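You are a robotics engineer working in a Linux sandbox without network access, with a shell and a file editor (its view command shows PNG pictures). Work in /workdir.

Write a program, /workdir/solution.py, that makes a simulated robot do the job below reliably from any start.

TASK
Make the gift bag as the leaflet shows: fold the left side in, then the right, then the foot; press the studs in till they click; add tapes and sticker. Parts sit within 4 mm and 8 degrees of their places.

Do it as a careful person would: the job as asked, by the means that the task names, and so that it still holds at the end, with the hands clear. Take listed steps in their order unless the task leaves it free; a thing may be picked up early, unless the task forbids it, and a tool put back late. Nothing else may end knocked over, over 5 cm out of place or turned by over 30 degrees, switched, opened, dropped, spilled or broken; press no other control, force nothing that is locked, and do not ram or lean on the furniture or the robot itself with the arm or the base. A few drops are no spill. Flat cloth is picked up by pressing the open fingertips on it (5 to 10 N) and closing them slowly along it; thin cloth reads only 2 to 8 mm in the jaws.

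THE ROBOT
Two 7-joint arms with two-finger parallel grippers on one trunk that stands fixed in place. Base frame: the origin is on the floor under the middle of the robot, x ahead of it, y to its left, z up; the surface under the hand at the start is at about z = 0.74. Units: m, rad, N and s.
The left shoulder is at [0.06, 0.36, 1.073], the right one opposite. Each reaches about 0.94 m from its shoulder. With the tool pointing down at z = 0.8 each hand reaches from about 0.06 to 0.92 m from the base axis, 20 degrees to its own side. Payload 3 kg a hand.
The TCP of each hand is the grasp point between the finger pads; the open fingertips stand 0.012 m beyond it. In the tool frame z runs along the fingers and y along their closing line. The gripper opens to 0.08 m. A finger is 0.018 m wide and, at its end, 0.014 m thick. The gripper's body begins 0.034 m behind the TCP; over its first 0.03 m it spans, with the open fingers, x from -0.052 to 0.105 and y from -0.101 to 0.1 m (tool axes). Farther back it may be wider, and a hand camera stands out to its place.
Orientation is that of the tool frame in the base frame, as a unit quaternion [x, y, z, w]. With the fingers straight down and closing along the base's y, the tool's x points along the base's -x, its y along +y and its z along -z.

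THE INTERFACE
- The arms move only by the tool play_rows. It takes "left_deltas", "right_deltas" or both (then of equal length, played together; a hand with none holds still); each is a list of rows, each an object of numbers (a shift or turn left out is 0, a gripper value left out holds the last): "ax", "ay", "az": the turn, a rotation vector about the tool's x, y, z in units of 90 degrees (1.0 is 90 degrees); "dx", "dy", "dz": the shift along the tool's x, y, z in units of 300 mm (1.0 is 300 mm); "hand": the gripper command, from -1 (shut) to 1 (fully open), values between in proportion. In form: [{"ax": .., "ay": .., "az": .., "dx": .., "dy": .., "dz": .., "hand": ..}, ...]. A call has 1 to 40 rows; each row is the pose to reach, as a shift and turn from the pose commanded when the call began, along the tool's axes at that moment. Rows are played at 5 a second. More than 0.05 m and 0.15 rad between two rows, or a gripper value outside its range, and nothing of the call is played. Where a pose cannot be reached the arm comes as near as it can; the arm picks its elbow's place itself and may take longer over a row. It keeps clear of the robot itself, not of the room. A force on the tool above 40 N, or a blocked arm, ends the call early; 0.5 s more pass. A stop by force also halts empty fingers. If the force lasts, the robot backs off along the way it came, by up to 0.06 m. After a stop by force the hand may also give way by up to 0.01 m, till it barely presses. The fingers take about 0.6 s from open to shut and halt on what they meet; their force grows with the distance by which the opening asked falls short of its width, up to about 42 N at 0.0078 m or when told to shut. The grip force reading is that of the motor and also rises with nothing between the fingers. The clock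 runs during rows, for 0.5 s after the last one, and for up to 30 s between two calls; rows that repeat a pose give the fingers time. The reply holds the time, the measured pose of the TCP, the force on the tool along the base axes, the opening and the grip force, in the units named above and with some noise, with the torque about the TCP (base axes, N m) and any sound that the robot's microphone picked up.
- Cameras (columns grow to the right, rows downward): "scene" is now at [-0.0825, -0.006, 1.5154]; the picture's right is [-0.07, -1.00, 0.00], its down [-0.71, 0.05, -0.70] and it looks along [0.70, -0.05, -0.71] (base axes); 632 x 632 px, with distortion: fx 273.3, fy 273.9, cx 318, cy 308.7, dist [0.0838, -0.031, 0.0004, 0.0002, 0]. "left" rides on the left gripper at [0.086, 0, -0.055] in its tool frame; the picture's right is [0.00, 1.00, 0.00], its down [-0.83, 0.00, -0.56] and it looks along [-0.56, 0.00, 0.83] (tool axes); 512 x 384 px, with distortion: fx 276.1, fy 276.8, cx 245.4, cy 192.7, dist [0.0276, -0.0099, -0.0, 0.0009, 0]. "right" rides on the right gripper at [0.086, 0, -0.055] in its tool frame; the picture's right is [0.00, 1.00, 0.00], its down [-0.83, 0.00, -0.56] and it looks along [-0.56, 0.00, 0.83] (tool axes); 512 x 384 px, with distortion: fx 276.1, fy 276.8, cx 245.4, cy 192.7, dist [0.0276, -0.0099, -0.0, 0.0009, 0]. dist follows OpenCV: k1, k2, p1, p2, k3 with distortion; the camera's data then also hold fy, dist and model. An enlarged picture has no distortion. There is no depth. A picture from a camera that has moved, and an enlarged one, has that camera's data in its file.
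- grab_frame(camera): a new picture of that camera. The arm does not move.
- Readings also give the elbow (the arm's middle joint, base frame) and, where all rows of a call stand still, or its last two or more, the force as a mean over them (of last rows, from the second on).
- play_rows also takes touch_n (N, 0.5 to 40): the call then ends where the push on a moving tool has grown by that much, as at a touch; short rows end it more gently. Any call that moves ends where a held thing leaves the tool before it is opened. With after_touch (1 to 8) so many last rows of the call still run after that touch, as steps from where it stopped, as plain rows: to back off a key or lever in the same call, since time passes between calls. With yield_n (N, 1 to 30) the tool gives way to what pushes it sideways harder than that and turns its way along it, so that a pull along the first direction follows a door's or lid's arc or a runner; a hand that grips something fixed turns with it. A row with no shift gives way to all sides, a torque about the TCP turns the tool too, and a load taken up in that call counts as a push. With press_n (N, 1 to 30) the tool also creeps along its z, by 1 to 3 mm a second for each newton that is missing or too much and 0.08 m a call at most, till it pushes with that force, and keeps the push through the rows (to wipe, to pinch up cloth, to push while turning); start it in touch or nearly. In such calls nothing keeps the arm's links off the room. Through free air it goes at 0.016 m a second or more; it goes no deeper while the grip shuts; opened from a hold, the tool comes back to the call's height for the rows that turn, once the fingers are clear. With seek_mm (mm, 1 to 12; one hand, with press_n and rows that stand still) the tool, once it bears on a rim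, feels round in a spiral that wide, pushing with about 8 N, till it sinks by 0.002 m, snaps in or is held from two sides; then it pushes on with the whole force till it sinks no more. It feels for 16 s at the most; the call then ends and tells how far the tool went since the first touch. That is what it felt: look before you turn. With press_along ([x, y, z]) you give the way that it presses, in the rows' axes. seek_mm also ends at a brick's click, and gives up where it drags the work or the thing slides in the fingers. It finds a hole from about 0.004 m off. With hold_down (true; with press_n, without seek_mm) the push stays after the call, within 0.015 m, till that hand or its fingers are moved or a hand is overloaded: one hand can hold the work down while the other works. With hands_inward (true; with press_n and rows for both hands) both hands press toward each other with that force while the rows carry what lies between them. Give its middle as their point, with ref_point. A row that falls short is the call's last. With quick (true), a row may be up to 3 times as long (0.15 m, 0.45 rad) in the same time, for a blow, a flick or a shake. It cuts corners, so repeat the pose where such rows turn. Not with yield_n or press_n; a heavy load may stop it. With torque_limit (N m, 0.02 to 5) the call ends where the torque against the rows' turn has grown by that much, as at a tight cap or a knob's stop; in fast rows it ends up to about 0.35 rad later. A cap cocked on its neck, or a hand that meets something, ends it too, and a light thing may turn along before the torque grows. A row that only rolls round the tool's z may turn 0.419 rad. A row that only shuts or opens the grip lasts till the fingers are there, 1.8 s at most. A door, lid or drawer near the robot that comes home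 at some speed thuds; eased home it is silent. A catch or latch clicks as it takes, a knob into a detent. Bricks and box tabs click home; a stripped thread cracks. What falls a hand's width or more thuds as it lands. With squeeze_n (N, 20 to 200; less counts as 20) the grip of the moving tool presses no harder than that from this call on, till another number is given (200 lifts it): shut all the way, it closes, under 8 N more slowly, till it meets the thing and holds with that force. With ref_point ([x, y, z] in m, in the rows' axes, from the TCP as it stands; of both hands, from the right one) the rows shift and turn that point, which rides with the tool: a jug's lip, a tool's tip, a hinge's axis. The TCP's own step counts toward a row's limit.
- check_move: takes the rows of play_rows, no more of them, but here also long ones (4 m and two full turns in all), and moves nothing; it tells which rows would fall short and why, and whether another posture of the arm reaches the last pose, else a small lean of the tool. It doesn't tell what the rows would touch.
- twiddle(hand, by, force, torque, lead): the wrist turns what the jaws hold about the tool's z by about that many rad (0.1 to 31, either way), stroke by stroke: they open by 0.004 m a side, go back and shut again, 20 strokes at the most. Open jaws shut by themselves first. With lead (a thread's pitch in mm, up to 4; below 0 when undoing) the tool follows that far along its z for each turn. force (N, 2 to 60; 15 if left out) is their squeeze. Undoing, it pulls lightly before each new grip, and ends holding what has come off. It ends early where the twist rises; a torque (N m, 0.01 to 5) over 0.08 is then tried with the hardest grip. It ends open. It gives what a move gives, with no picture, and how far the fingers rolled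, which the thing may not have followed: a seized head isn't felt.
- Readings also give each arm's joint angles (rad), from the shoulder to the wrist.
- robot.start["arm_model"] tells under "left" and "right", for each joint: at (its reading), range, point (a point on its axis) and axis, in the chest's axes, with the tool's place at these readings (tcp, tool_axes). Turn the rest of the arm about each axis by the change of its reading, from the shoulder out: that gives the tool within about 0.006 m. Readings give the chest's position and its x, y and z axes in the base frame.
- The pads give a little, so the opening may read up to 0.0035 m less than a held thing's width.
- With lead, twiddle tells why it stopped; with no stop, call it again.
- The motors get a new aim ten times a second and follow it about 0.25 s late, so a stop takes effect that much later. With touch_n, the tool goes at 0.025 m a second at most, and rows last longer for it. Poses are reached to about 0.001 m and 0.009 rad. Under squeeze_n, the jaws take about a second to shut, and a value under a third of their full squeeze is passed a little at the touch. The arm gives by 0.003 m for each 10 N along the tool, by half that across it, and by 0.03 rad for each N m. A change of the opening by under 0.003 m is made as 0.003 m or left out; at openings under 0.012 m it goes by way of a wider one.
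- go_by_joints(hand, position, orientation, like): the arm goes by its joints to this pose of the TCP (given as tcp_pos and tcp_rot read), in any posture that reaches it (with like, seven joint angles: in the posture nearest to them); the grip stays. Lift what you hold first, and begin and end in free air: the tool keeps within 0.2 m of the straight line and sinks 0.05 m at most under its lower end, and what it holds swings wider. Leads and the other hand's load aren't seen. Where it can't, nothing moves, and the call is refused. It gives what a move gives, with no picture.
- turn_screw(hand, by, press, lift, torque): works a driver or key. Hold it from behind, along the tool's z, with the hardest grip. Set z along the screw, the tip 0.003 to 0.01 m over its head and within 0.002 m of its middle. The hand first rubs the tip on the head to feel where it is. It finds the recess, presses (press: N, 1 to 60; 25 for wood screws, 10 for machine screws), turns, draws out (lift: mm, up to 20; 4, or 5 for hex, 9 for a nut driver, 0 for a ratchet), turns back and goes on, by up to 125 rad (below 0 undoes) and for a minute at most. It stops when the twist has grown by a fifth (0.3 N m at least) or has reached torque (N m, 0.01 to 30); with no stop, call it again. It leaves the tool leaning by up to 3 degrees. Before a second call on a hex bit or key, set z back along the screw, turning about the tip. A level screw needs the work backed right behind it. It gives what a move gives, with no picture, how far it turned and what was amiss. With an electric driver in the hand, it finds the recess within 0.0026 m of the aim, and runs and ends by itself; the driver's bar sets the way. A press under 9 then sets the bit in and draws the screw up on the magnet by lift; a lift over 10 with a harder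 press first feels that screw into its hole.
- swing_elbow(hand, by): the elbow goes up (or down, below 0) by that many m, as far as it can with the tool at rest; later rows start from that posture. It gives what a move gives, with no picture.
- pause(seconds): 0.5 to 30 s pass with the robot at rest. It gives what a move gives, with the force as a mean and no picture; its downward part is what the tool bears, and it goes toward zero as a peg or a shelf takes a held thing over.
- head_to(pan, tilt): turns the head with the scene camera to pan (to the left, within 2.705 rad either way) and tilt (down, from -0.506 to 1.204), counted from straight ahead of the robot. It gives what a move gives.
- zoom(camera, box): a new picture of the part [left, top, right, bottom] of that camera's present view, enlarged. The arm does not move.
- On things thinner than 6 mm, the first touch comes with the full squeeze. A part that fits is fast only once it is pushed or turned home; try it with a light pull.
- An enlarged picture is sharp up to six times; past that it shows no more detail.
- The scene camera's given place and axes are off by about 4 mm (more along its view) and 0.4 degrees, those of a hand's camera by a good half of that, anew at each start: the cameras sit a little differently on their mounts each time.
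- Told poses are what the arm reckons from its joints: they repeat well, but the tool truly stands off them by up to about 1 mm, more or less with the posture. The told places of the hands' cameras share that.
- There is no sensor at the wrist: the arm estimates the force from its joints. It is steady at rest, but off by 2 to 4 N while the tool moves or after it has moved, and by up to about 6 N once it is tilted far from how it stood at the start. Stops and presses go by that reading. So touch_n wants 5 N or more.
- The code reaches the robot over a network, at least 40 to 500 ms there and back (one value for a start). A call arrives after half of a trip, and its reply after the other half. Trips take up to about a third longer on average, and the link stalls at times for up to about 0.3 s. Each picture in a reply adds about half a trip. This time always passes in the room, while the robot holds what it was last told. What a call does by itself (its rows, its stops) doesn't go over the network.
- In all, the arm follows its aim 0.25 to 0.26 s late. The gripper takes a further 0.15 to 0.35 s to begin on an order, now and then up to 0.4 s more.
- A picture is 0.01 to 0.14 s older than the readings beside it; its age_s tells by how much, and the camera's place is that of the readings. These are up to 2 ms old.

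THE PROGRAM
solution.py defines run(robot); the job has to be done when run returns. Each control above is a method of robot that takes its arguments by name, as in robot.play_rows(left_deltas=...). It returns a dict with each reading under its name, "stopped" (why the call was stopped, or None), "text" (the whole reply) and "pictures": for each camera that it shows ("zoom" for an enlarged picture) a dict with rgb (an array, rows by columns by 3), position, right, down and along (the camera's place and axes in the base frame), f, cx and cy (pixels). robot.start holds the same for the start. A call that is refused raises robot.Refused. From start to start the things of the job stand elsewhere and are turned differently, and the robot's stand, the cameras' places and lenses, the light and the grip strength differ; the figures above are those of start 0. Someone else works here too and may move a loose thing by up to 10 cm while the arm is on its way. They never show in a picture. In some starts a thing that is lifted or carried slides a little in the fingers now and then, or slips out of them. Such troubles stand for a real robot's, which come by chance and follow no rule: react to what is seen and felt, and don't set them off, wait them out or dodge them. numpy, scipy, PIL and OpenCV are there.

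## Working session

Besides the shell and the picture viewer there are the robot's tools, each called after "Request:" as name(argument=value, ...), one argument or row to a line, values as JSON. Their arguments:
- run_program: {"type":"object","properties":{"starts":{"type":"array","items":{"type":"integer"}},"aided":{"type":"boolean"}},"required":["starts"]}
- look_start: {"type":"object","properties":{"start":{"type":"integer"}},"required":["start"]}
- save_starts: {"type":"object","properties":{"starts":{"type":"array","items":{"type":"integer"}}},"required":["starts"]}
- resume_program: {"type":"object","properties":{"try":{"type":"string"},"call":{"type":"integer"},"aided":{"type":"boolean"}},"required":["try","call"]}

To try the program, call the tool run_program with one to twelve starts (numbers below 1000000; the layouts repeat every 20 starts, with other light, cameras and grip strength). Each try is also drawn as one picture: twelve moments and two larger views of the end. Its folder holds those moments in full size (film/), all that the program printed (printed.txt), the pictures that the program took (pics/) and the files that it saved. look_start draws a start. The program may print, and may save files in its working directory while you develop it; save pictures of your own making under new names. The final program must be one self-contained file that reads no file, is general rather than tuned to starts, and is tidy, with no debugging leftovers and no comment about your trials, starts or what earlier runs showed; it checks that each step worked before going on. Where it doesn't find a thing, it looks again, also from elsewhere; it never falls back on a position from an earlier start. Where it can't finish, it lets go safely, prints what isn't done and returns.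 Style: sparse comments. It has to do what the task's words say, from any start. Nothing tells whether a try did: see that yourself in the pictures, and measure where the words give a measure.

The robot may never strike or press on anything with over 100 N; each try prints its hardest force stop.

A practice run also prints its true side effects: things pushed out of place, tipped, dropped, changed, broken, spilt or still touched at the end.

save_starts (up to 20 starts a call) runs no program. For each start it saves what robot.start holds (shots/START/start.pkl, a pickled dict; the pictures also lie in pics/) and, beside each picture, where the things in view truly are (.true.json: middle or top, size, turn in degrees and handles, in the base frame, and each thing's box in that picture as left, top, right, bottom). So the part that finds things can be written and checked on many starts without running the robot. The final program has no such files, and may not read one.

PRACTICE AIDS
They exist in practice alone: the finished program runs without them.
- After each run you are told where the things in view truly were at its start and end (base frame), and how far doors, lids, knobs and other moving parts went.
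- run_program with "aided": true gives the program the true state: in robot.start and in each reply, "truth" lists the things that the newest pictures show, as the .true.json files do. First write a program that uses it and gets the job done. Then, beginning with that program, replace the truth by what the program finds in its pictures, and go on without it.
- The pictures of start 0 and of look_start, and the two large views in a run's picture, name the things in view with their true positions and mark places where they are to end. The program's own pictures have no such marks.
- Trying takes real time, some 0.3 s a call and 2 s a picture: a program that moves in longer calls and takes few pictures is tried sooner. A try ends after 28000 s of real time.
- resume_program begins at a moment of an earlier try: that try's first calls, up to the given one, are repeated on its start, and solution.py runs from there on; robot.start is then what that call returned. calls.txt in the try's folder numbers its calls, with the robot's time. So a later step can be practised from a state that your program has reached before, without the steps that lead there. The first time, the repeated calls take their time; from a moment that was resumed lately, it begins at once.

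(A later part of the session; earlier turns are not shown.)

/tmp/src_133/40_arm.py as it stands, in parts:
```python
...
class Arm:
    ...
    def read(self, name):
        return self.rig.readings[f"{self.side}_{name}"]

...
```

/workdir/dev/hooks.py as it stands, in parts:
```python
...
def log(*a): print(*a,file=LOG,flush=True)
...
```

Request:
run_program(
  starts=[209,201,199,183,184,185,190,170,171,173,176,178],
  aided=true,
)

```text
start 209: the program ran to its end; ended at 674 s after 446 calls; force stops 0; side effects: none; picture: runs/140_start209/film.png
truly, at the start (base frame, m): printed sheet middle [0.415, -0.027, 0.74], turned -89.0 degrees; white tape strip middle [0.445, -0.32, 0.785], turned -104.0 degrees; white tape strip middle [0.504, -0.334, 0.785], turned -104.0 degrees; purple sticker middle [0.567, -0.348, 0.786], turned -104.0 degrees; gold press stud middle [0.459, -0.019, 0.748], turned -160.0 degrees; gold press stud middle [0.46, 0.029, 0.748], turned -147.0 degrees; stud holder middle [0.418, 0.29, 0.748], turned -90.0 degrees; printed sheet left flap middle [0.414, 0.096, 0.756], turned to 19.7 degrees (shut 180.0, open 0.0); leaflet middle [0.678, 0.041, 0.873], turned -86.0 degrees; printed sheet right flap middle [0.419, -0.151, 0.756], turned to 19.7 degrees (shut 180.0, open 0.0); tape strip holder middle [0.504, -0.355, 0.762], turned -104.0 degrees; printed sheet foot flap middle [0.287, -0.03, 0.751], turned to 32.0 degrees (shut 180.0, open 0.0)
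truly, at the end (base frame, m): printed sheet middle [0.413, 0.027, 0.74], turned -86.0 degrees; white tape strip middle [0.492, 0.032, 0.744], turned -88.0 degrees; white tape strip middle [0.378, 0.026, 0.744], turned -86.0 degrees; purple sticker middle [0.436, 0.028, 0.744], turned -86.0 degrees; gold press stud middle [0.328, -0.034, 0.749], turned -159.0 degrees; gold press stud middle [0.321, 0.076, 0.749], turned -148.0 degrees; gold press stud middle [0.324, 0.021, 0.749], turned 150.0 degrees; tape strip holder middle [0.504, -0.354, 0.762], turned -104.0 degrees; stud holder middle [0.418, 0.29, 0.748], turned -90.0 degrees
truly, parts that move: printed sheet left flap turns from 180 (shut) to 0 (open) degrees: 19.7 at the start, 19.7 to 180.3 on the way, 179.6 at the end; printed sheet right flap turns from 180 (shut) to 0 (open) degrees: 19.7 at the start, 19.7 to 180.3 on the way, 179.7 at the end; printed sheet foot flap turns from 180 (shut) to 0 (open) degrees: 32 at the start, 32 to 180.3 on the way, 179.6 at the end
The gift bag is made.

start 201: the program ran to its end; ended at 727 s after 483 calls; force stops 0; side effects: none; picture: runs/140_start201/film.png
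truly, at the start (base frame, m): printed sheet middle [0.478, -0.086, 0.74], turned -92.0 degrees; white tape strip middle [0.453, -0.358, 0.785], turned -90.0 degrees; white tape strip middle [0.513, -0.357, 0.785], turned -90.0 degrees; purple sticker middle [0.578, -0.355, 0.786], turned -90.0 degrees; gold press stud middle [0.383, 0.183, 0.747], turned -115.0 degrees; gold press stud middle [0.465, -0.026, 0.748], turned 18.0 degrees; gold press stud middle [0.351, 0.065, 0.747], turned -162.0 degrees; printed sheet right flap middle [0.475, -0.21, 0.756], turned to 19.7 degrees (shut 180.0, open 0.0); tape strip holder middle [0.518, -0.377, 0.762], turned -90.0 degrees; leaflet middle [0.723, -0.071, 0.873], turned -90.0 degrees; printed sheet left flap middle [0.484, 0.037, 0.756], turned to 19.7 degrees (shut 180.0, open 0.0); printed sheet foot flap middle [0.35, -0.082, 0.751], turned to 32.0 degrees (shut 180.0, open 0.0); stud holder middle [0.468, 0.19, 0.748], turned -90.0 degrees
truly, at the end (base frame, m): printed sheet middle [0.482, 0.015, 0.74], turned -89.0 degrees; white tape strip middle [0.449, 0.015, 0.744], turned -89.0 degrees; white tape strip middle [0.562, 0.017, 0.744], turned -89.0 degrees; purple sticker middle [0.504, 0.016, 0.744], turned -89.0 degrees; gold press stud middle [0.393, 0.013, 0.749], turned -113.0 degrees; gold press stud middle [0.394, -0.042, 0.749], turned -105.0 degrees; gold press stud middle [0.392, 0.068, 0.749], turned -161.0 degrees; tape strip holder middle [0.518, -0.377, 0.762], turned -90.0 degrees
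truly, parts that move: printed sheet right flap turns from 180 (shut) to 0 (open) degrees: 19.7 at the start, 19.7 to 180.3 on the way, 179.7 at the end; printed sheet left flap turns from 180 (shut) to 0 (open) degrees: 19.7 at the start, 18.4 to 180.3 on the way, 179.6 at the end; printed sheet foot flap turns from 180 (shut) to 0 (open) degrees: 32 at the start, 32 to 180.3 on the way, 179.6 at the end
setting stud 3: the stud has gone
The gift bag is made.

start 199: the program ran to its end; ended at 1047 s after 621 calls; force stops 0; side effects: none; picture: runs/140_start199/film.png
truly, at the start (base frame, m): printed sheet middle [0.522, -0.186, 0.74], turned -81.0 degrees; white tape strip middle [0.537, -0.45, 0.785], turned -66.0 degrees; white tape strip middle [0.592, -0.425, 0.785], turned -66.0 degrees; purple sticker middle [0.65, -0.396, 0.786], turned -66.0 degrees; gold press stud middle [0.521, -0.114, 0.748], turned -52.0 degrees; gold press stud middle [0.579, 0.007, 0.747], turned 65.0 degrees; printed sheet foot flap middle [0.396, -0.207, 0.751], turned to 32.0 degrees (shut 180.0, open 0.0); printed sheet right flap middle [0.543, -0.308, 0.756], turned to 19.6 degrees (shut 180.0, open 0.0); tape strip holder middle [0.605, -0.441, 0.762], turned -66.0 degrees; stud holder middle [0.518, 0.19, 0.748], turned -90.0 degrees; printed sheet left flap middle [0.503, -0.064, 0.756], turned to 19.6 degrees (shut 180.0, open 0.0); leaflet middle [0.777, -0.127, 0.873], turned -91.0 degrees
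truly, at the end (base frame, m): printed sheet middle [0.496, -0.069, 0.74], turned -86.0 degrees; white tape strip middle [0.574, -0.062, 0.744], turned -85.0 degrees; white tape strip middle [0.462, -0.071, 0.744], turned -86.0 degrees; purple sticker middle [0.517, -0.067, 0.744], turned -85.0 degrees; gold press stud middle [0.403, -0.021, 0.749], turned 86.0 degrees; gold press stud middle [0.407, -0.076, 0.749], turned -163.0 degrees; gold press stud middle [0.411, -0.131, 0.749], turned 107.0 degrees; tape strip holder middle [0.604, -0.441, 0.762], turned -65.0 degrees
truly, parts that move: printed sheet foot flap turns from 180 (shut) to 0 (open) degrees: 32 at the start, 32 to 180.3 on the way, 179.6 at the end; printed sheet right flap turns from 180 (shut) to 0 (open) degrees: 19.6 at the start, 19.6 to 180.3 on the way, 179.7 at the end; printed sheet left flap turns from 180 (shut) to 0 (open) degrees: 19.6 at the start, 19.2 to 180.3 on the way, 179.6 at the end
setting stud 3: the stud has gone
The gift bag is made.

start 183: the program ran to its end; ended at 1182 s after 547 calls; force stops 0; side effects: none; picture: runs/140_start183/film.png
truly, at the start (base frame, m): printed sheet middle [0.49, 0.015, 0.74], turned -110.0 degrees; white tape strip middle [0.368, -0.167, 0.785], turned -102.0 degrees; white tape strip middle [0.426, -0.18, 0.785], turned -102.0 degrees; purple sticker middle [0.49, -0.192, 0.786], turned -102.0 degrees; gold press stud middle [0.315, 0.262, 0.747], turned 33.0 degrees; gold press stud middle [0.36, 0.357, 0.747], turned 167.0 degrees; gold press stud middle [0.327, 0.165, 0.747], turned 81.0 degrees; stud holder middle [0.468, 0.29, 0.748], turned -90.0 degrees; printed sheet left flap middle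 [0.532, 0.131, 0.756], turned to 19.7 degrees (shut 180.0, open 0.0); printed sheet foot flap middle [0.369, 0.058, 0.751], turned to 32.0 degrees (shut 180.0, open 0.0); leaflet middle [0.736, 0.011, 0.873], turned -90.0 degrees; tape strip holder middle [0.427, -0.201, 0.762], turned -102.0 degrees; printed sheet right flap middle [0.45, -0.102, 0.756], turned to 19.7 degrees (shut 180.0, open 0.0)
truly, at the end (base frame, m): printed sheet middle [0.503, 0.087, 0.74], turned -90.0 degrees; white tape strip middle [0.368, -0.167, 0.785], turned -102.0 degrees; white tape strip middle [0.426, -0.18, 0.785], turned -102.0 degrees; purple sticker middle [0.49, -0.192, 0.786], turned -102.0 degrees; gold press stud middle [0.414, 0.087, 0.749], turned 32.0 degrees; gold press stud middle [0.414, 0.142, 0.749], turned 81.0 degrees; stud holder middle [0.468, 0.29, 0.748], turned -90.0 degrees; tape strip holder middle [0.427, -0.201, 0.762], turned -102.0 degrees
truly, parts that move: printed sheet left flap turns from 180 (shut) to 0 (open) degrees: 19.7 at the start, 18.3 to 180.3 on the way, 179.6 at the end; printed sheet foot flap turns from 180 (shut) to 0 (open) degrees: 32 at the start, 32 to 180.3 on the way, 179.6 at the end; printed sheet right flap turns from 180 (shut) to 0 (open) degrees: 19.7 at the start, 19.7 to 180.3 on the way, 179.7 at the end
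setting stud 3: the stud has gone
setting stud 3: no loose stud is to be seen
setting stud 3: no loose stud is to be seen
setting stud 3: no loose stud is to be seen
setting stud 3: no loose stud is to be seen
setting stud 3: no loose stud is to be seen
Not done: setting stud 3; laying the first tape; smoothing the first tape; laying the second tape; smoothing the second tape; laying the sticker; smoothing the sticker; leaving the bag on the table

start 184: the program ran to its end; ended at 729 s after 419 calls; force stops 0; side effects: none; picture: runs/140_start184/film.png
truly, at the start (base frame, m): printed sheet middle [0.562, 0.043, 0.74], turned -88.0 degrees; white tape strip middle [0.464, -0.299, 0.785], turned -120.0 degrees; white tape strip middle [0.516, -0.329, 0.785], turned -120.0 degrees; purple sticker middle [0.573, -0.36, 0.786], turned -120.0 degrees; gold press stud middle [0.484, 0.315, 0.747], turned 121.0 degrees; gold press stud middle [0.643, 0.352, 0.747], turned 152.0 degrees; gold press stud middle [0.661, 0.234, 0.747], turned -44.0 degrees; stud holder middle [0.568, 0.29, 0.748], turned -90.0 degrees; printed sheet left flap middle [0.559, 0.166, 0.756], turned to 19.7 degrees (shut 180.0, open 0.0); printed sheet right flap middle [0.569, -0.081, 0.756], turned to 19.7 degrees (shut 180.0, open 0.0); printed sheet foot flap middle [0.435, 0.038, 0.751], turned to 32.0 degrees (shut 180.0, open 0.0); tape strip holder middle [0.51, -0.349, 0.762], turned -120.0 degrees; leaflet middle [0.826, -0.001, 0.873], turned -90.0 degrees
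truly, at the end (base frame, m): printed sheet middle [0.559, 0.045, 0.74], turned -87.0 degrees; white tape strip middle [0.64, 0.051, 0.744], turned -87.0 degrees; white tape strip middle [0.526, 0.044, 0.744], turned -87.0 degrees; purple sticker middle [0.583, 0.046, 0.744], turned -87.0 degrees; gold press stud middle [0.471, 0.04, 0.749], turned 132.0 degrees; gold press stud middle [0.467, 0.095, 0.749], turned 154.0 degrees; gold press stud middle [0.474, -0.015, 0.749], turned 35.0 degrees; tape strip holder middle [0.511, -0.348, 0.762], turned -120.0 degrees; stud holder middle [0.568, 0.29, 0.748], turned -90.0 degrees
truly, parts that move: printed sheet left flap turns from 180 (shut) to 0 (open) degrees: 19.7 at the start, 19.7 to 180.3 on the way, 179.6 at the end; printed sheet right flap turns from 180 (shut) to 0 (open) degrees: 19.7 at the start, 19.7 to 180.3 on the way, 179.7 at the end; printed sheet foot flap turns from 180 (shut) to 0 (open) degrees: 32 at the start, 32 to 180.3 on the way, 179.6 at the end
The gift bag is made.

start 185: the program ran to its end; ended at 578 s after 417 calls; force stops 0; side effects: none; picture: runs/140_start185/film.png
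truly, at the start (base frame, m): printed sheet middle [0.414, 0.028, 0.74], turned -110.0 degrees; white tape strip middle [0.368, -0.285, 0.785], turned -121.0 degrees; white tape strip middle [0.42, -0.316, 0.785], turned -121.0 degrees; purple sticker middle [0.477, -0.348, 0.786], turned -121.0 degrees; gold press stud middle [0.486, 0.223, 0.747], turned -7.0 degrees; gold press stud middle [0.314, 0.187, 0.747], turned -20.0 degrees; gold press stud middle [0.348, 0.225, 0.747], turned 177.0 degrees; printed sheet left flap middle [0.458, 0.143, 0.756], turned to 19.7 degrees (shut 180.0, open 0.0); leaflet middle [0.681, 0.124, 0.873], turned -92.0 degrees; stud holder middle [0.418, 0.29, 0.748], turned -90.0 degrees; tape strip holder middle [0.414, -0.336, 0.762], turned -121.0 degrees; printed sheet right flap middle [0.373, -0.089, 0.756], turned to 19.7 degrees (shut 180.0, open 0.0); printed sheet foot flap middle [0.294, 0.072, 0.751], turned to 32.0 degrees (shut 180.0, open 0.0)
truly, at the end (base frame, m): printed sheet middle [0.459, 0.05, 0.74], turned -91.0 degrees; white tape strip middle [0.424, 0.051, 0.744], turned -91.0 degrees; white tape strip middle [0.538, 0.049, 0.744], turned -91.0 degrees; purple sticker middle [0.481, 0.05, 0.744], turned -91.0 degrees; gold press stud middle [0.369, -0.004, 0.749], turned -10.0 degrees; gold press stud middle [0.37, 0.051, 0.749], turned -21.0 degrees; gold press stud middle [0.371, 0.106, 0.749], turned -140.0 degrees; tape strip holder middle [0.414, -0.336, 0.762], turned -121.0 degrees; stud holder middle [0.418, 0.29, 0.748], turned -90.0 degrees
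truly, parts that move: printed sheet left flap turns from 180 (shut) to 0 (open) degrees: 19.7 at the start, 19.7 to 180.3 on the way, 179.6 at the end; printed sheet right flap turns from 180 (shut) to 0 (open) degrees: 19.7 at the start, 18.7 to 180.3 on the way, 179.7 at the end; printed sheet foot flap turns from 180 (shut) to 0 (open) degrees: 32 at the start, 32 to 180.3 on the way, 179.6 at the end
The gift bag is made.

start 190: the program ran to its end; ended at 690 s after 447 calls; force stops 1, the hardest at 41 N; side effects: none; picture: runs/140_start190/film.png
truly, at the start (base frame, m): printed sheet middle [0.393, 0.0, 0.74], turned -97.0 degrees; white tape strip middle [0.37, -0.305, 0.785], turned -98.0 degrees; white tape strip middle [0.43, -0.313, 0.785], turned -98.0 degrees; purple sticker middle [0.494, -0.32, 0.786], turned -98.0 degrees; gold press stud middle [0.249, 0.082, 0.747], turned -14.0 degrees; gold press stud middle [0.483, 0.331, 0.747], turned 76.0 degrees; gold press stud middle [0.387, 0.356, 0.747], turned -164.0 degrees; stud holder middle [0.418, 0.29, 0.748], turned -90.0 degrees; printed sheet right flap middle [0.38, -0.123, 0.756], turned to 19.7 degrees (shut 180.0, open 0.0); tape strip holder middle [0.432, -0.334, 0.762], turned -98.0 degrees; leaflet middle [0.681, 0.042, 0.873], turned -91.0 degrees; printed sheet left flap middle [0.409, 0.123, 0.756], turned to 19.7 degrees (shut 180.0, open 0.0); printed sheet foot flap middle [0.266, 0.016, 0.751], turned to 32.0 degrees (shut 180.0, open 0.0)
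truly, at the end (base frame, m): printed sheet middle [0.407, 0.048, 0.74], turned -92.0 degrees; white tape strip middle [0.372, 0.049, 0.744], turned -92.0 degrees; white tape strip middle [0.486, 0.046, 0.744], turned -92.0 degrees; purple sticker middle [0.429, 0.048, 0.744], turned -92.0 degrees; gold press stud middle [0.316, -0.003, 0.749], turned -7.0 degrees; gold press stud middle [0.32, 0.107, 0.749], turned 2.0 degrees; gold press stud middle [0.318, 0.052, 0.749], turned -166.0 degrees; tape strip holder middle [0.432, -0.333, 0.762], turned -98.0 degrees; stud holder middle [0.418, 0.29, 0.748], turned -90.0 degrees
truly, parts that move: printed sheet right flap turns from 180 (shut) to 0 (open) degrees: 19.7 at the start, 19.7 to 180.3 on the way, 179.7 at the end; printed sheet left flap turns from 180 (shut) to 0 (open) degrees: 19.7 at the start, 19.7 to 180.3 on the way, 179.6 at the end; printed sheet foot flap turns from 180 (shut) to 0 (open) degrees: 32 at the start, 32 to 180.3 on the way, 179.6 at the end
The gift bag is made.

start 170: the program ran to its end; ended at 705 s after 437 calls; force stops 0; side effects: none; picture: runs/140_start170/film.png
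truly, at the start (base frame, m): printed sheet middle [0.393, 0.0, 0.74], turned -97.0 degrees; white tape strip middle [0.37, -0.305, 0.785], turned -98.0 degrees; white tape strip middle [0.43, -0.313, 0.785], turned -98.0 degrees; purple sticker middle [0.494, -0.32, 0.786], turned -98.0 degrees; gold press stud middle [0.249, 0.082, 0.747], turned -14.0 degrees; gold press stud middle [0.483, 0.331, 0.747], turned 76.0 degrees; gold press stud middle [0.387, 0.356, 0.747], turned -164.0 degrees; leaflet middle [0.681, 0.042, 0.873], turned -91.0 degrees; stud holder middle [0.418, 0.29, 0.748], turned -90.0 degrees; printed sheet left flap middle [0.409, 0.123, 0.756], turned to 19.7 degrees (shut 180.0, open 0.0); printed sheet right flap middle [0.38, -0.123, 0.756], turned to 19.7 degrees (shut 180.0, open 0.0); tape strip holder middle [0.432, -0.334, 0.762], turned -98.0 degrees
truly, at the end (base frame, m): printed sheet middle [0.41, 0.035, 0.74], turned -94.0 degrees; white tape strip middle [0.375, 0.038, 0.744], turned -93.0 degrees; white tape strip middle [0.491, 0.03, 0.744], turned -94.0 degrees; purple sticker middle [0.434, 0.033, 0.744], turned -94.0 degrees; gold press stud middle [0.318, -0.014, 0.749], turned -9.0 degrees; gold press stud middle [0.325, 0.096, 0.749], turned 5.0 degrees; gold press stud middle [0.321, 0.041, 0.749], turned -168.0 degrees; tape strip holder middle [0.432, -0.334, 0.762], turned -98.0 degrees; stud holder middle [0.418, 0.29, 0.748], turned -90.0 degrees
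truly, parts that move: printed sheet left flap turns from 180 (shut) to 0 (open) degrees: 19.7 at the start, 19.7 to 180.3 on the way, 179.6 at the end; printed sheet right flap turns from 180 (shut) to 0 (open) degrees: 19.7 at the start, 19.7 to 180.3 on the way, 179.7 at the end; printed sheet foot flap turns from 180 (shut) to 0 (open) degrees: 32 at the start, 32 to 180.3 on the way, 179.6 at the end
The gift bag is made.

start 171: the program ran to its end; ended at 821 s after 578 calls; force stops 0; side effects: none; picture: runs/140_start171/film.png
truly, at the start (base frame, m): printed sheet middle [0.466, -0.095, 0.74], turned -102.0 degrees; white tape strip middle [0.346, -0.388, 0.785], turned -84.0 degrees; white tape strip middle [0.405, -0.382, 0.785], turned -84.0 degrees; purple sticker middle [0.47, -0.373, 0.786], turned -84.0 degrees; gold press stud middle [0.594, 0.294, 0.747], turned 116.0 degrees; gold press stud middle [0.583, 0.213, 0.747], turned 18.0 degrees; gold press stud middle [0.345, 0.103, 0.747], turned 116.0 degrees; stud holder middle [0.468, 0.24, 0.748], turned -90.0 degrees; leaflet middle [0.72, 0.022, 0.873], turned -90.0 degrees; printed sheet left flap middle [0.492, 0.025, 0.756], turned to 19.5 degrees (shut 180.0, open 0.0); printed sheet right flap middle [0.442, -0.217, 0.756], turned to 19.5 degrees (shut 180.0, open 0.0); tape strip holder middle [0.412, -0.401, 0.762], turned -84.0 degrees; printed sheet foot flap middle [0.341, -0.069, 0.751], turned to 32.0 degrees (shut 180.0, open 0.0)
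truly, at the end (base frame, m): printed sheet middle [0.486, -0.104, 0.74], turned -88.0 degrees; white tape strip middle [0.451, -0.106, 0.744], turned -88.0 degrees; white tape strip middle [0.567, -0.102, 0.744], turned -88.0 degrees; purple sticker middle [0.509, -0.102, 0.744], turned -88.0 degrees; gold press stud middle [0.399, -0.162, 0.749], turned 120.0 degrees; gold press stud middle [0.395, -0.052, 0.749], turned 24.0 degrees; gold press stud middle [0.397, -0.107, 0.749], turned -57.0 degrees; tape strip holder middle [0.412, -0.401, 0.762], turned -84.0 degrees; stud holder middle [0.468, 0.24, 0.748], turned -90.0 degrees
truly, parts that move: printed sheet left flap turns from 180 (shut) to 0 (open) degrees: 19.5 at the start, 19.5 to 180.3 on the way, 179.6 at the end; printed sheet right flap turns from 180 (shut) to 0 (open) degrees: 19.5 at the start, 19 to 180.3 on the way, 179.7 at the end; printed sheet foot flap turns from 180 (shut) to 0 (open) degrees: 32 at the start, 32 to 180.3 on the way, 179.6 at the end
setting stud 1: stopped in row 7 (left hand): the held thing left the tool; the commanded pose is now the measured one
setting stud 1: the stud has gone
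The gift bag is made.

start 173: the program ran to its end; ended at 555 s after 409 calls; force stops 0; side effects: none; picture: runs/140_start173/film.png
truly, at the start (base frame, m): printed sheet middle [0.429, -0.097, 0.74], turned -98.0 degrees; white tape strip middle [0.426, -0.386, 0.785], turned -126.0 degrees; white tape strip middle [0.475, -0.422, 0.785], turned -126.0 degrees; purple sticker middle [0.529, -0.458, 0.786], turned -126.0 degrees; gold press stud middle [0.445, 0.17, 0.747], turned -78.0 degrees; gold press stud middle [0.594, -0.089, 0.747], turned 46.0 degrees; gold press stud middle [0.588, -0.131, 0.747], turned 168.0 degrees; tape strip holder middle [0.467, -0.441, 0.762], turned -126.0 degrees; printed sheet right flap middle [0.414, -0.22, 0.756], turned to 19.5 degrees (shut 180.0, open 0.0); leaflet middle [0.73, -0.129, 0.873], turned -91.0 degrees; stud holder middle [0.452, 0.202, 0.748], turned -126.0 degrees; printed sheet left flap middle [0.448, 0.025, 0.756], turned to 19.5 degrees (shut 180.0, open 0.0); printed sheet foot flap middle [0.303, -0.08, 0.751], turned to 32.0 degrees (shut 180.0, open 0.0)
truly, at the end (base frame, m): printed sheet middle [0.448, -0.022, 0.74], turned -97.0 degrees; white tape strip middle [0.412, -0.017, 0.744], turned -97.0 degrees; white tape strip middle [0.527, -0.031, 0.744], turned -97.0 degrees; purple sticker middle [0.47, -0.027, 0.744], turned -99.0 degrees; gold press stud middle [0.36, -0.01, 0.749], turned -138.0 degrees; gold press stud middle [0.367, 0.044, 0.749], turned 38.0 degrees; gold press stud middle [0.353, -0.065, 0.749], turned 160.0 degrees; tape strip holder middle [0.467, -0.441, 0.762], turned -126.0 degrees; stud holder middle [0.452, 0.202,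 0.748], turned -126.0 degrees; box lid middle [0.63, 0.82, 0.897], turned -90.0 degrees
truly, parts that move: printed sheet right flap turns from 180 (shut) to 0 (open) degrees: 19.5 at the start, 19.5 to 180.3 on the way, 179.7 at the end; printed sheet left flap turns from 180 (shut) to 0 (open) degrees: 19.5 at the start, 19.5 to 180.3 on the way, 179.6 at the end; printed sheet foot flap turns from 180 (shut) to 0 (open) degrees: 32 at the start, 32 to 180.3 on the way, 179.6 at the end
The gift bag is made.

start 176: the program ran to its end; ended at 847 s after 473 calls; force stops 0; side effects: none; picture: runs/140_start176/film.png
truly, at the start (base frame, m): printed sheet middle [0.394, -0.025, 0.74], turned -93.0 degrees; white tape strip middle [0.33, -0.246, 0.785], turned -89.0 degrees; white tape strip middle [0.39, -0.245, 0.785], turned -89.0 degrees; purple sticker middle [0.455, -0.241, 0.786], turned -89.0 degrees; gold press stud middle [0.524, 0.236, 0.747], turned -28.0 degrees; gold press stud middle [0.555, -0.029, 0.747], turned -130.0 degrees; leaflet middle [0.683, -0.014, 0.873], turned -91.0 degrees; stud holder middle [0.418, 0.24, 0.748], turned -90.0 degrees; tape strip holder middle [0.395, -0.265, 0.762], turned -89.0 degrees; printed sheet left flap middle [0.401, 0.098, 0.756], turned to 19.7 degrees (shut 180.0, open 0.0); printed sheet right flap middle [0.39, -0.149, 0.756], turned to 19.7 degrees (shut 180.0, open 0.0)
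truly, at the end (base frame, m): printed sheet middle [0.406, 0.03, 0.74], turned -91.0 degrees; white tape strip middle [0.372, 0.031, 0.744], turned -91.0 degrees; white tape strip middle [0.486, 0.031, 0.744], turned -91.0 degrees; purple sticker middle [0.429, 0.03, 0.744], turned -91.0 degrees; gold press stud middle [0.317, 0.086, 0.749], turned -28.0 degrees; gold press stud middle [0.317, 0.031, 0.749], turned -132.0 degrees; gold press stud middle [0.316, -0.024, 0.749], turned 24.0 degrees; tape strip holder middle [0.395, -0.264, 0.762], turned -89.0 degrees; stud holder middle [0.418, 0.24, 0.748], turned -90.0 degrees
truly, parts that move: printed sheet left flap turns from 180 (shut) to 0 (open) degrees: 19.7 at the start, 19.7 to 180.3 on the way, 179.6 at the end; printed sheet right flap turns from 180 (shut) to 0 (open) degrees: 19.7 at the start, 19.6 to 180.3 on the way, 179.7 at the end; printed sheet foot flap turns from 180 (shut) to 0 (open) degrees: 32 at the start, 32 to 180.3 on the way, 179.6 at the end
The gift bag is made.

start 178: the program ran to its end; ended at 641 s after 475 calls; force stops 0; side effects: none; picture: runs/140_start178/film.png
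truly, at the start (base frame, m): printed sheet middle [0.508, 0.006, 0.74], turned -90.0 degrees; white tape strip middle [0.466, -0.296, 0.785], turned -93.0 degrees; white tape strip middle [0.526, -0.299, 0.785], turned -93.0 degrees; purple sticker middle [0.591, -0.3, 0.786], turned -93.0 degrees; gold press stud middle [0.528, 0.303, 0.747], turned 76.0 degrees; gold press stud middle [0.547, 0.071, 0.748], turned -109.0 degrees; stud holder middle [0.468, 0.24, 0.748], turned -90.0 degrees; tape strip holder middle [0.53, -0.319, 0.762], turned -93.0 degrees; printed sheet right flap middle [0.509, -0.118, 0.756], turned to 19.7 degrees (shut 180.0, open 0.0); printed sheet left flap middle [0.509, 0.13, 0.756], turned to 19.7 degrees (shut 180.0, open 0.0); leaflet middle [0.736, -0.033, 0.873], turned -88.0 degrees; printed sheet foot flap middle [0.38, 0.006, 0.751], turned to 32.0 degrees (shut 180.0, open 0.0)
truly, at the end (base frame, m): printed sheet middle [0.499, 0.069, 0.74], turned -87.0 degrees; white tape strip middle [0.58, 0.073, 0.744], turned -87.0 degrees; white tape strip middle [0.465, 0.068, 0.744], turned -87.0 degrees; purple sticker middle [0.523, 0.07, 0.744], turned -87.0 degrees; gold press stud middle [0.41, 0.065, 0.749], turned -113.0 degrees; gold press stud middle [0.407, 0.12, 0.749], turned 78.0 degrees; gold press stud middle [0.412, 0.01, 0.749], turned -31.0 degrees; tape strip holder middle [0.53, -0.319, 0.762], turned -93.0 degrees; stud holder middle [0.468, 0.24, 0.748], turned -90.0 degrees
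truly, parts that move: printed sheet right flap turns from 180 (shut) to 0 (open) degrees: 19.7 at the start, 19.7 to 180.3 on the way, 179.7 at the end; printed sheet left flap turns from 180 (shut) to 0 (open) degrees: 19.7 at the start, 18.7 to 180.3 on the way, 179.6 at the end; printed sheet foot flap turns from 180 (shut) to 0 (open) degrees: 32 at the start, 32 to 180.3 on the way, 179.6 at the end
The gift bag is made.
```

```bash
cd /workdir; for d in runs/140_*; do echo "$(basename $d) $(grep -h PINCH $d/log.txt | sed 's/PINCH//' | tr '\n' '|') $(grep -h 'hanging' $d/log.txt | awk '{printf " p%s/s%s", $(NF-4), $(NF-2)}') $(grep -h label_error $d/log.txt | sed -E 's/.*true \[\(array\(\[//; s/, +[0-9.]+\]\),/ y/; s/\)\]//; s/ +//g' | tr '\n' ' ')"; done; grep -B6 -A6 "passed its limit" runs/140_start190/log.txt | cut -c1-170
```

```text
140_start170  0.0/34N 13.3/0N 0.0/40N| 0.3/24N 13.3/0N 0.0/38N| 0.3/2N 12.6/0N 0.0/36N|  p2.8/s0.9 p2.5/s0.0 p1.3/s0.0 -1.2,-36.3,4.]),0.0 0.,80.3,4.]),-1.0 0.3,24.1,4.]),0.0 
140_start171  0.4/15N 13.3/0N 0.0/40N| 0.0/42N 12.9/0N 0.0/42N| 0.4/7N 13.3/0N 0.0/39N|  p3.7/s0.9 p4.3/s0.9 p3.4/s1.0 1.,-34.y1.0 0.8,81.,3.]),0.0 -1.2,23.1,4.]),0.0 
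140_start173  0.0/35N 12.9/0N 0.0/46N| 0.0/36N 12.9/0N 0.0/45N| 0.8/0N 12.5/0N 0.0/45N|  p2.5/s-0.9 p2.5/s0.0 p0.7/s0.0 -0.5,-35.5,6.]),1.0 -0.5,79.9,6.]),0.0 3.3,22.6,4.]),-2.0 
140_start176  0.3/31N 13.0/0N 0.0/38N| 4.0/0N 0.0/32N| 0.5/1N 12.5/0N 0.0/36N|  p2.2/s1.7 p3.4/s0.9 p4.0/s0.0 -0.,-33.y0.0 -2.,80.y0.0 0.6,23.,4.]),0.0 
140_start178  0.2/32N 13.2/0N 0.0/37N| 0.0/33N 13.2/0N 0.0/38N| 0.4/2N 12.4/0N 0.0/39N|  p2.2/s0.0 p3.4/s0.0 p4.6/s0.0 -1.,-34.y0.0 0.8,81.,4.]),0.0 0.3,24.,4.]),0.0 
140_start183   
140_start184  0.2/32N 13.1/0N 0.0/43N| 0.0/42N 12.9/0N 0.0/44N| 0.5/1N 12.6/0N 0.0/40N|  p2.5/s0.0 p2.2/s0.0 p5.2/s0.0 -1.2,-33.,4.]),0.0 -2.2,80.1,4.]),0.0 0.7,24.,4.]),-1.0 
140_start185  0.0/33N 13.3/0N 0.0/40N| 0.0/33N 12.9/0N 0.0/41N| 0.3/2N 12.6/0N 0.0/38N|  p2.2/s0.9 p2.8/s0.0 p1.0/s1.0 -0.2,-34.1,4.]),0.0 -1.2,80.,4.]),0.0 -1.4,21.,4.]),0.0 
140_start190  0.0/38N 12.9/0N 0.0/38N| 0.3/16N 13.3/0N 0.0/36N| 0.7/2N 12.8/0N 0.0/38N|  p4.6/s0.9 p4.6/s0.0 p5.5/s-0.0 0.1,-35.1,5.]),0.0 0.5,79.2,5.]),-1.0 0.3,21.,5.]),0.0 
140_start199  0.2/35N 13.1/0N 0.0/44N| 0.2/36N 12.9/0N 0.0/44N| 0.5/2N 12.6/0N 0.0/41N|  p3.1/s0.9 p3.1/s0.9 p3.7/s0.0 -0.8,-34.,4.]),-1.0 -0.2,78.3,4.]),0.0 -0.5,21.1,4.]),1.0 
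140_start201  0.0/40N 12.9/0N 0.0/42N| 0.0/34N 13.3/0N 0.0/42N| 0.7/2N 12.9/0N 0.0/42N|  p2.5/s0.0 p4.0/s0.9 p4.6/s1.0 0.6,-34.,6.]),0.0 -0.4,80.,5.]),0.0 0.4,22.,5.]),0.0 
140_start209  0.0/34N 13.2/0N 0.0/43N| 0.0/32N 13.2/0N 0.0/42N| 0.4/1N 12.4/0N 0.0/39N|  p5.2/s0.0 p3.1/s1.7 p4.0/s1.0 -1.6,-35.,4.]),1.0 -0.5,79.2,4.]),-2.0 -0.3,24.1,4.]),0.0 
 263   387  pick left w 0.0128
 264   393  carry [-0.1  0.3  0.6]
 266   393  refit S(0.404 0.031 -95) err [0.  2.2 0.4] 1.0 ang [178. 178. 180.] true ['179.6', '179.7', '179.6']
IN [ 0  1 11]/0 6N -> [ 1  1 10]/0 -0N
 272   400  refit S(0.403 0.027 -95) err [-0.1  2.   0.5] 1.2 ang [178. 178. 180.] true ['179.6', '179.7', '179.6']
 273   402 >push_home 
   ! 277 ['heard: snap'] stopped in row 1 (left hand): the force on the tool passed its limit at 41 N (the readings are from after the stop); the commanded pose is now th
 278   409  push_home True
 279   411 >attempt laying the first tape
 282   418  survey S(0.405 0.026 -96) err [1.6 0.9 0.5] 0.5 ang [180. 180. 180.] true ['', '', ''] studs [] fix 3
 282   418  find_strip [ 371.  -305.   785.3] -98
 282   418  free_shift [0. 0. 0.] cost 0.000 room 0.065
PINCH 0.0/38N 12.9/0N 0.0/38N
```

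```bash
cd /workdir; cat > /tmp/le.py <<'E'
import re,glob,sys,numpy as np
for group in sys.argv[1:]:
    E={0:[],1:[],2:[]}
    for t in group.split(','):
        for d in glob.glob('runs/%s_*/log.txt'%t):
            for l in open(d):
                m=re.search(r'label_error.*true \[\(array\(\[([^\]]*)\]\), ([-0-9.]+)',l)
                if m:
                    u,v,z=map(float,m.group(1).split(',')); k=int(np.argmin(abs(np.array([-35,80,23])-v)))
                    E[k].append((u,v-(-35,80,23)[k],float(m.group(2))))
    for k,e in E.items():
        e=np.array(e); r=np.hypot(e[:,0],e[:,1])
        print(group,k,len(e),'mean',e.mean(0).round(1),'sd',e.std(0).round(1),'worst',np.sort(r)[-3:].round(1),abs(e[:,2]).max())
E
python3 /tmp/le.py 121,126,128 132,133 140
```

```text
121,126,128 0 28 mean [-0.5  0.3  0. ] sd [0.9 1.2 0.5] worst [3.  3.1 3.1] 1.0
121,126,128 1 27 mean [-0.9  0.4  0. ] sd [0.8 1.3 0.4] worst [3.2 3.2 3.5] 1.0
121,126,128 2 27 mean [-0.5  0.2 -0.1] sd [0.8 1.1 0.5] worst [2.1 2.2 3.3] 1.0
132,133 0 20 mean [-1.   0.4  0.1] sd [0.9 1.1 0.5] worst [2.5 2.8 3.4] 2.0
132,133 1 20 mean [-0.7  0.7  0. ] sd [0.8 1.5 0.5] worst [2.8 3.1 4. ] 1.0
132,133 2 20 mean [-0.7 -0.   0. ] sd [1.  1.2 0.3] worst [2.4 2.6 3.1] 1.0
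140 0 11 mean [-0.4  0.6  0.2] sd [0.8 1.  0.6] worst [1.8 2.  2.3] 1.0
140 1 11 mean [-0.4 -0.1 -0.4] sd [1.  0.8 0.6] worst [1.7 2.  2.2] 2.0
140 2 11 mean [ 0.2 -0.3 -0.2] sd [1.2 1.2 0.7] worst [2.  2.4 3.3] 2.0
```

```bash
cd /workdir; cat > /tmp/le2.py <<'E'
import re,glob,sys,numpy as np
for t in sys.argv[1].split(','):
    for d in sorted(glob.glob('runs/%s_*/log.txt'%t)):
        L=open(d).read().splitlines()
        for i,l in enumerate(L):
            m=re.search(r'label_error.*true \[\(array\(\[([^\]]*)\]\), ([-0-9.]+)',l)
            if m:
                u,v,z=map(float,m.group(1).split(',')); k=int(np.argmin(abs(np.array([-35,80,23])-v))); dv=v-(-35,80,23)[k]
                if np.hypot(u,dv)>2.9:
                    print('==',d[5:-8],k,u,dv)
                    j=max(n for n in range(i) if 'refit' in L[n])
                    for q in L[j:i+1]:
                        if 'attempt' not in q: print('   ',re.sub(r' +',' ',re.sub(r"ang \[.*",'',q))[:170])
E
python3 /tmp/le2.py 126,128,132,133,140
```

```text
== 126_start163 0 -2.4 2.0
     296 502 refit S(0.500 0.095 -91) err [ 0.3 -0.3 0.3] -0.3 
     299 510 hanging x -0.1 p 2.5 skew 0.9 free 40
     304 520 landing_miss -0.3 b[0 0] [11 1 25] -1/44 |
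     309 524 landing_miss -5.7 b[-5 0] [ 8 1 17] 0/10 |
    ST 2N b[1 0] [ 7 1 18] -1/14 | 2N b[-5 0] [ 8 1 17] 0/10 | 10N b[-6 1] [ 9 1 15] 1/11 | 9N b[-3 2] [-2 1 3] 1/0 | up b[-4 1] [-2 2 4] 1/0 |
     319 537 label_error seen [ -1.5 -34.5] 1.4 true [(array([ -2.4, -33. , 4. ]), 1.0)]
== 126_start165 0 -0.0 -3.0
     242 414 refit S(0.439 0.064 -90) err [-0.1 0.7 0. ] 0.7 
     245 421 hanging x -2.8 p 1.6 skew 2.6 free 40
     250 432 landing_miss 0.1 b[1 0] [12 -2 24] 1/43 |
     255 437 landing_miss -5.8 b[-4 0] [ 7 -2 17] 0/8 |
    ST 0N b[2 0] [ 8 -2 17] 1/12 | 0N b[-4 0] [ 7 -2 17] 0/8 | 10N b[-4 4] [10 -3 15] 0/10 | 9N b[-2 4] [ 0 -2 4] 0/4 | up b[-3 3] [ 0 -3 4] 0/1 |
     265 451 label_error seen [ 0. -38.] 1.4 true [(array([ -0., -38., 4.]), 0.0)]
== 128_start184 0 -0.7 3.0
     223 400 refit S(0.560 0.047 -87) err [1.2 0.3 0.2] 0.2 
     227 409 hanging x 1.8 p 2.5 skew 0.0 free 40
     232 421 landing_miss 0.3 b[ 0 -1] [12 3 24] 0/45 |
     237 426 landing_miss -5.4 b[-5 -1] [ 7 4 17] 0/8 |
    ST -0N b[ 0 -1] [ 8 4 17] 0/13 | -0N b[-5 -1] [ 7 4 17] 0/9 | 8N b[-6 -3] [ 9 3 15] 0/9 | 9N b[-5 -2] [0 3 3] 0/0 | up b[-5 -3] [-1 3 4] -1/0 |
     247 442 label_error seen [ 0.6 -32. ] 0.0 true [(array([ -0.7, -32. , 4. ]), -1.0)]
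== 128_start184 1 -0.2 3.200000000000003
     262 483 refit S(0.557 0.053 -87) err [1.3 0.6 0.3] -0.5 
     265 490 hanging x 1.6 p 2.5 skew -0.9 free 40
     270 502 landing_miss -0.1 b[ 1 -1] [12 3 25] 0/45 |
     275 507 landing_miss -5.0 b[-2 -1] [ 8 4 17] 0/11 |
    ST 1N b[ 1 -1] [ 8 4 18] 1/15 | 1N b[-2 -1] [ 8 4 17] 0/11 | 8N b[-1 -2] [10 4 15] 0/2 | 5N b[ 1 -1] [0 4 4] 0/0 | up b[ 0 -2] [0 3 5] 0/0 |
     285 523 label_error seen [ 0.2 83.5] 0.0 true [(array([-0.2, 83.2, 5. ]), 0.0)]
== 132_start186 0 -3.2 1.1000000000000014
     340 599 refit S(0.493 0.018 -89) err [0.3 1.8 0.2] 0.1 
     344 608 hanging x -0.7 p 3.7 skew 0.9 free 40
     350 621 landing_miss 0.2 b[2 0] [10 0 25] 1/44 |
     355 627 landing_miss -5.8 b[-4 0] [ 7 0 17] 1/10 |
    ST -1N b[3 0] [ 6 0 18] 0/14 | -1N b[-4 0] [ 7 0 17] 1/10 | 9N b[-3 1] [ 6 1 14] 2/1 | 9N b[-1 2] [-3 0 3] 2/0 | up b[-3 0] [-3 1 4] 1/0 |
     365 644 label_error seen [ -2. -34.4] 2.9 true [(array([ -3.2, -33.9, 4. ]), 1.0)]
== 132_start189 1 -0.6 3.0
     373 546 refit S(0.414 0.045 -90) err [1.3 1. 0.2] 0.5 
     377 552 hanging x 1.4 p 4.0 skew 0.9 free 40
     384 564 landing_miss 1.0 b[ 1 -1] [11 3 25] 0/44 |
     387 566 landing_miss -0.4 b[ 1 -1] [10 3 25] 0/45 |
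     392 570 landing_miss 0.7 b[ 2 -2] [ 5 4 17] -1/18 |
    ST 1N b[ 2 -2] [ 8 3 16] -1/14 | 1N b[ 2 -2] [ 5 4 17] -1/18 | 11N b[ 1 -2] [ 6 3 16] -1/20 | 9N b[ 3 -1] [-1 3 4] -1/0 | up b[ 2 -3] [-1 3 5] -1/0 |
     402 584 label_error seen [ 0. 82.5] 4.3 true [(array([-0.6, 83. , 5. ]), -1.0)]
== 133_start142 2 0.9 3.0
     481 693 refit S(0.451 -0.066 -88) err [ 1.1 -0.9 0.7] 0.3 
     485 700 hanging x 1.5 p 3.1 skew 0.0 free 35
     492 711 landing_miss 0.1 b[-1 -1] [11 3 22] -1/44 |
     497 715 landing_miss -4.7 b[-6 -1] [ 8 2 15] 0/9 |
    ST 1N b[ 0 -1] [ 8 3 16] 0/13 | 1N b[-6 -1] [ 8 2 15] 0/9 | 9N b[-7 -2] [ 9 2 13] 0/4 | 7N b[-5 -2] [1 3 4] 0/0 | up b[-6 -3] [1 3 5] 0/0 |
     508 728 label_error seen [ 0.6 25. ] 1.7 true [(array([ 0.9, 26. , 5. ]), 0.0)]
== 133_start197 1 0.0 4.0
     448 673 refit S(0.388 -0.054 -90) err [ 1.6 -0.8 0.4] -0.3 
     452 680 hanging x 1.8 p 2.5 skew 0.0 free 40
     459 691 landing_miss -0.1 b[-1 -2] [12 3 24] -1/44 |
     464 694 landing_miss 0.2 b[ 0 -2] [ 5 3 17] -1/19 |
    ST 1N b[ 0 -2] [ 9 3 17] -1/15 | 2N b[ 0 -2] [ 5 3 17] -1/19 | 10N b[-1 -4] [ 6 3 16] -1/22 | 9N b[-1 -4] [0 4 3] 0/0 | up b[-1 -5] [0 4 4] 0/0 |
     474 707 label_error seen [-0. 83.] 1.4 true [(array([ 0., 84., 4.]), 0.0)]
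== 140_start173 2 3.3 -0.3999999999999986
     375 501 refit S(0.446 -0.026 -99) err [-0.2 0.2 0.4] -0.1 
     379 509 hanging x -0.6 p 0.7 skew 0.0 free 35
     386 520 landing_miss -0.9 b[0 0] [10 0 22] 1/45 |
     391 524 landing_miss -4.8 b[-5 0] [ 7 -1 16] 1/13 |
    ST 1N b[0 0] [ 8 -1 15] 0/16 | 1N b[-5 0] [ 8 -1 16] 1/13 | 10N b[-6 2] [ 9 -1 15] 0/17 | 9N b[-4 3] [3 0 7] -2/13 | up b[-5 1] [3 0 4] -2/0 |
     401 536 label_error seen [ 3.2 21.9] 1.7 true [(array([ 3.3, 22.6, 4. ]), -2.0)]
```

```bash
cd /workdir; cat > /tmp/le3.py <<'E'
import re,glob,sys,numpy as np
np.set_printoptions(precision=2,suppress=True)
R=[]
for t in sys.argv[1].split(','):
    for d in sorted(glob.glob('runs/%s_*/log.txt'%t)):
        x=None
        for l in open(d):
            m=re.search(r'refit S\(\S+ \S+ (\S+)\) err \[([^\]]*)\] (\S+)',l)
            if m: err=list(map(float,m.group(2).split())); dy=float(m.group(3))
            m=re.search(r'hanging x (\S+) p (\S+) skew (\S+)',l)
            if m: x,p,s=map(float,m.groups()); e=err; b=None
            m=re.search(r'landing_miss \S+ +b\[([^\]]*)\] \[([^\]]*)\]',l)
            if m and x is not None and b is None: b=list(map(float,m.group(1).split()))+list(map(float,m.group(2).split()))
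            m=re.search(r'label_error seen \[([^\]]*)\].*true \[\(array\(\[([^\]]*)\]\), ([-0-9.]+)',l)
            if m and x is not None and b:
                u,v,z=map(float,m.group(2).split(',')); k=int(np.argmin(abs(np.array([-35,80,23])-v))); dv=v-(-35,80,23)[k]
                sv=float(m.group(1).split()[1])-(-35,80,23)[k]
                R.append((k,x,s,e[0],b[1],b[3],dv,sv,u)); x=None
R=np.array(R); print(len(R)); print('k x skew sheeterr bagshift land dv seen u'); print('mean',R.mean(0)); print('sd  ',R.std(0))
for name,col in (('land',5),('dv',6),('seen',7)):
    A=np.c_[np.ones(len(R)),R[:,1:4]]; c=np.linalg.lstsq(A,R[:,col],rcond=None)[0]; print(name,c,'resid',(R[:,col]-A@c).std().round(2))
A=np.c_[np.ones(len(R)),R[:,5]]; c=np.linalg.lstsq(A,R[:,6],rcond=None)[0]; print('dv~land',c,(R[:,6]-A@c).std())
E
python3 /tmp/le3.py 121,126,128,132,133,140
```

```text
175
k x skew sheeterr bagshift land dv seen u
mean [ 0.99  0.06  0.54  0.4  -0.39  0.19  0.27 -0.02 -0.61]
sd   [0.82 1.06 0.66 0.62 0.68 1.26 1.21 1.21 0.93]
land [-0.11  0.4  -0.21  0.97] resid 0.9
dv [ 0.05  0.44 -0.17  0.72] resid 0.93
seen [-0.24  0.52 -0.17  0.69] resid 0.87
dv~land [0.13 0.76] 0.7405815377061012
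```

```bash
cd /workdir; cat picio.py; ls runs/*/elbow.txt | sed -E 's/runs\/([0-9]+)_.*/\1/' | uniq -c; ls runs/140_start209/pics | tail -12; cat runs/140_start209/pics/$(ls runs/140_start209/pics | grep zoom.json | tail -1)
```

```text
import json,cv2,numpy as np
def load(path):
    j=json.load(open(path[:-4]+'.json'))
    p={k:(np.array(v) if isinstance(v,list) else v) for k,v in j.items()}
    p['rgb']=cv2.imread(path)[:,:,::-1].copy(); return p
      6 128
     12 132
     12 133
     12 140
475_right.json
475_right.png
476_right.json
476_right.png
478_right.json
478_right.png
481_right.json
481_right.png
483_right.json
483_right.png
485_right.json
485_right.png
{"position": [0.3485, 0.044, 0.8188], "right": [-0.066, 0.9761, -0.2073], "down": [0.8075, 0.1743, 0.5636], "along": [0.5862, -0.1301, -0.7996], "f": 772.7, "cx": 450.1, "cy": 91.2, "age_s": 0.049}
```

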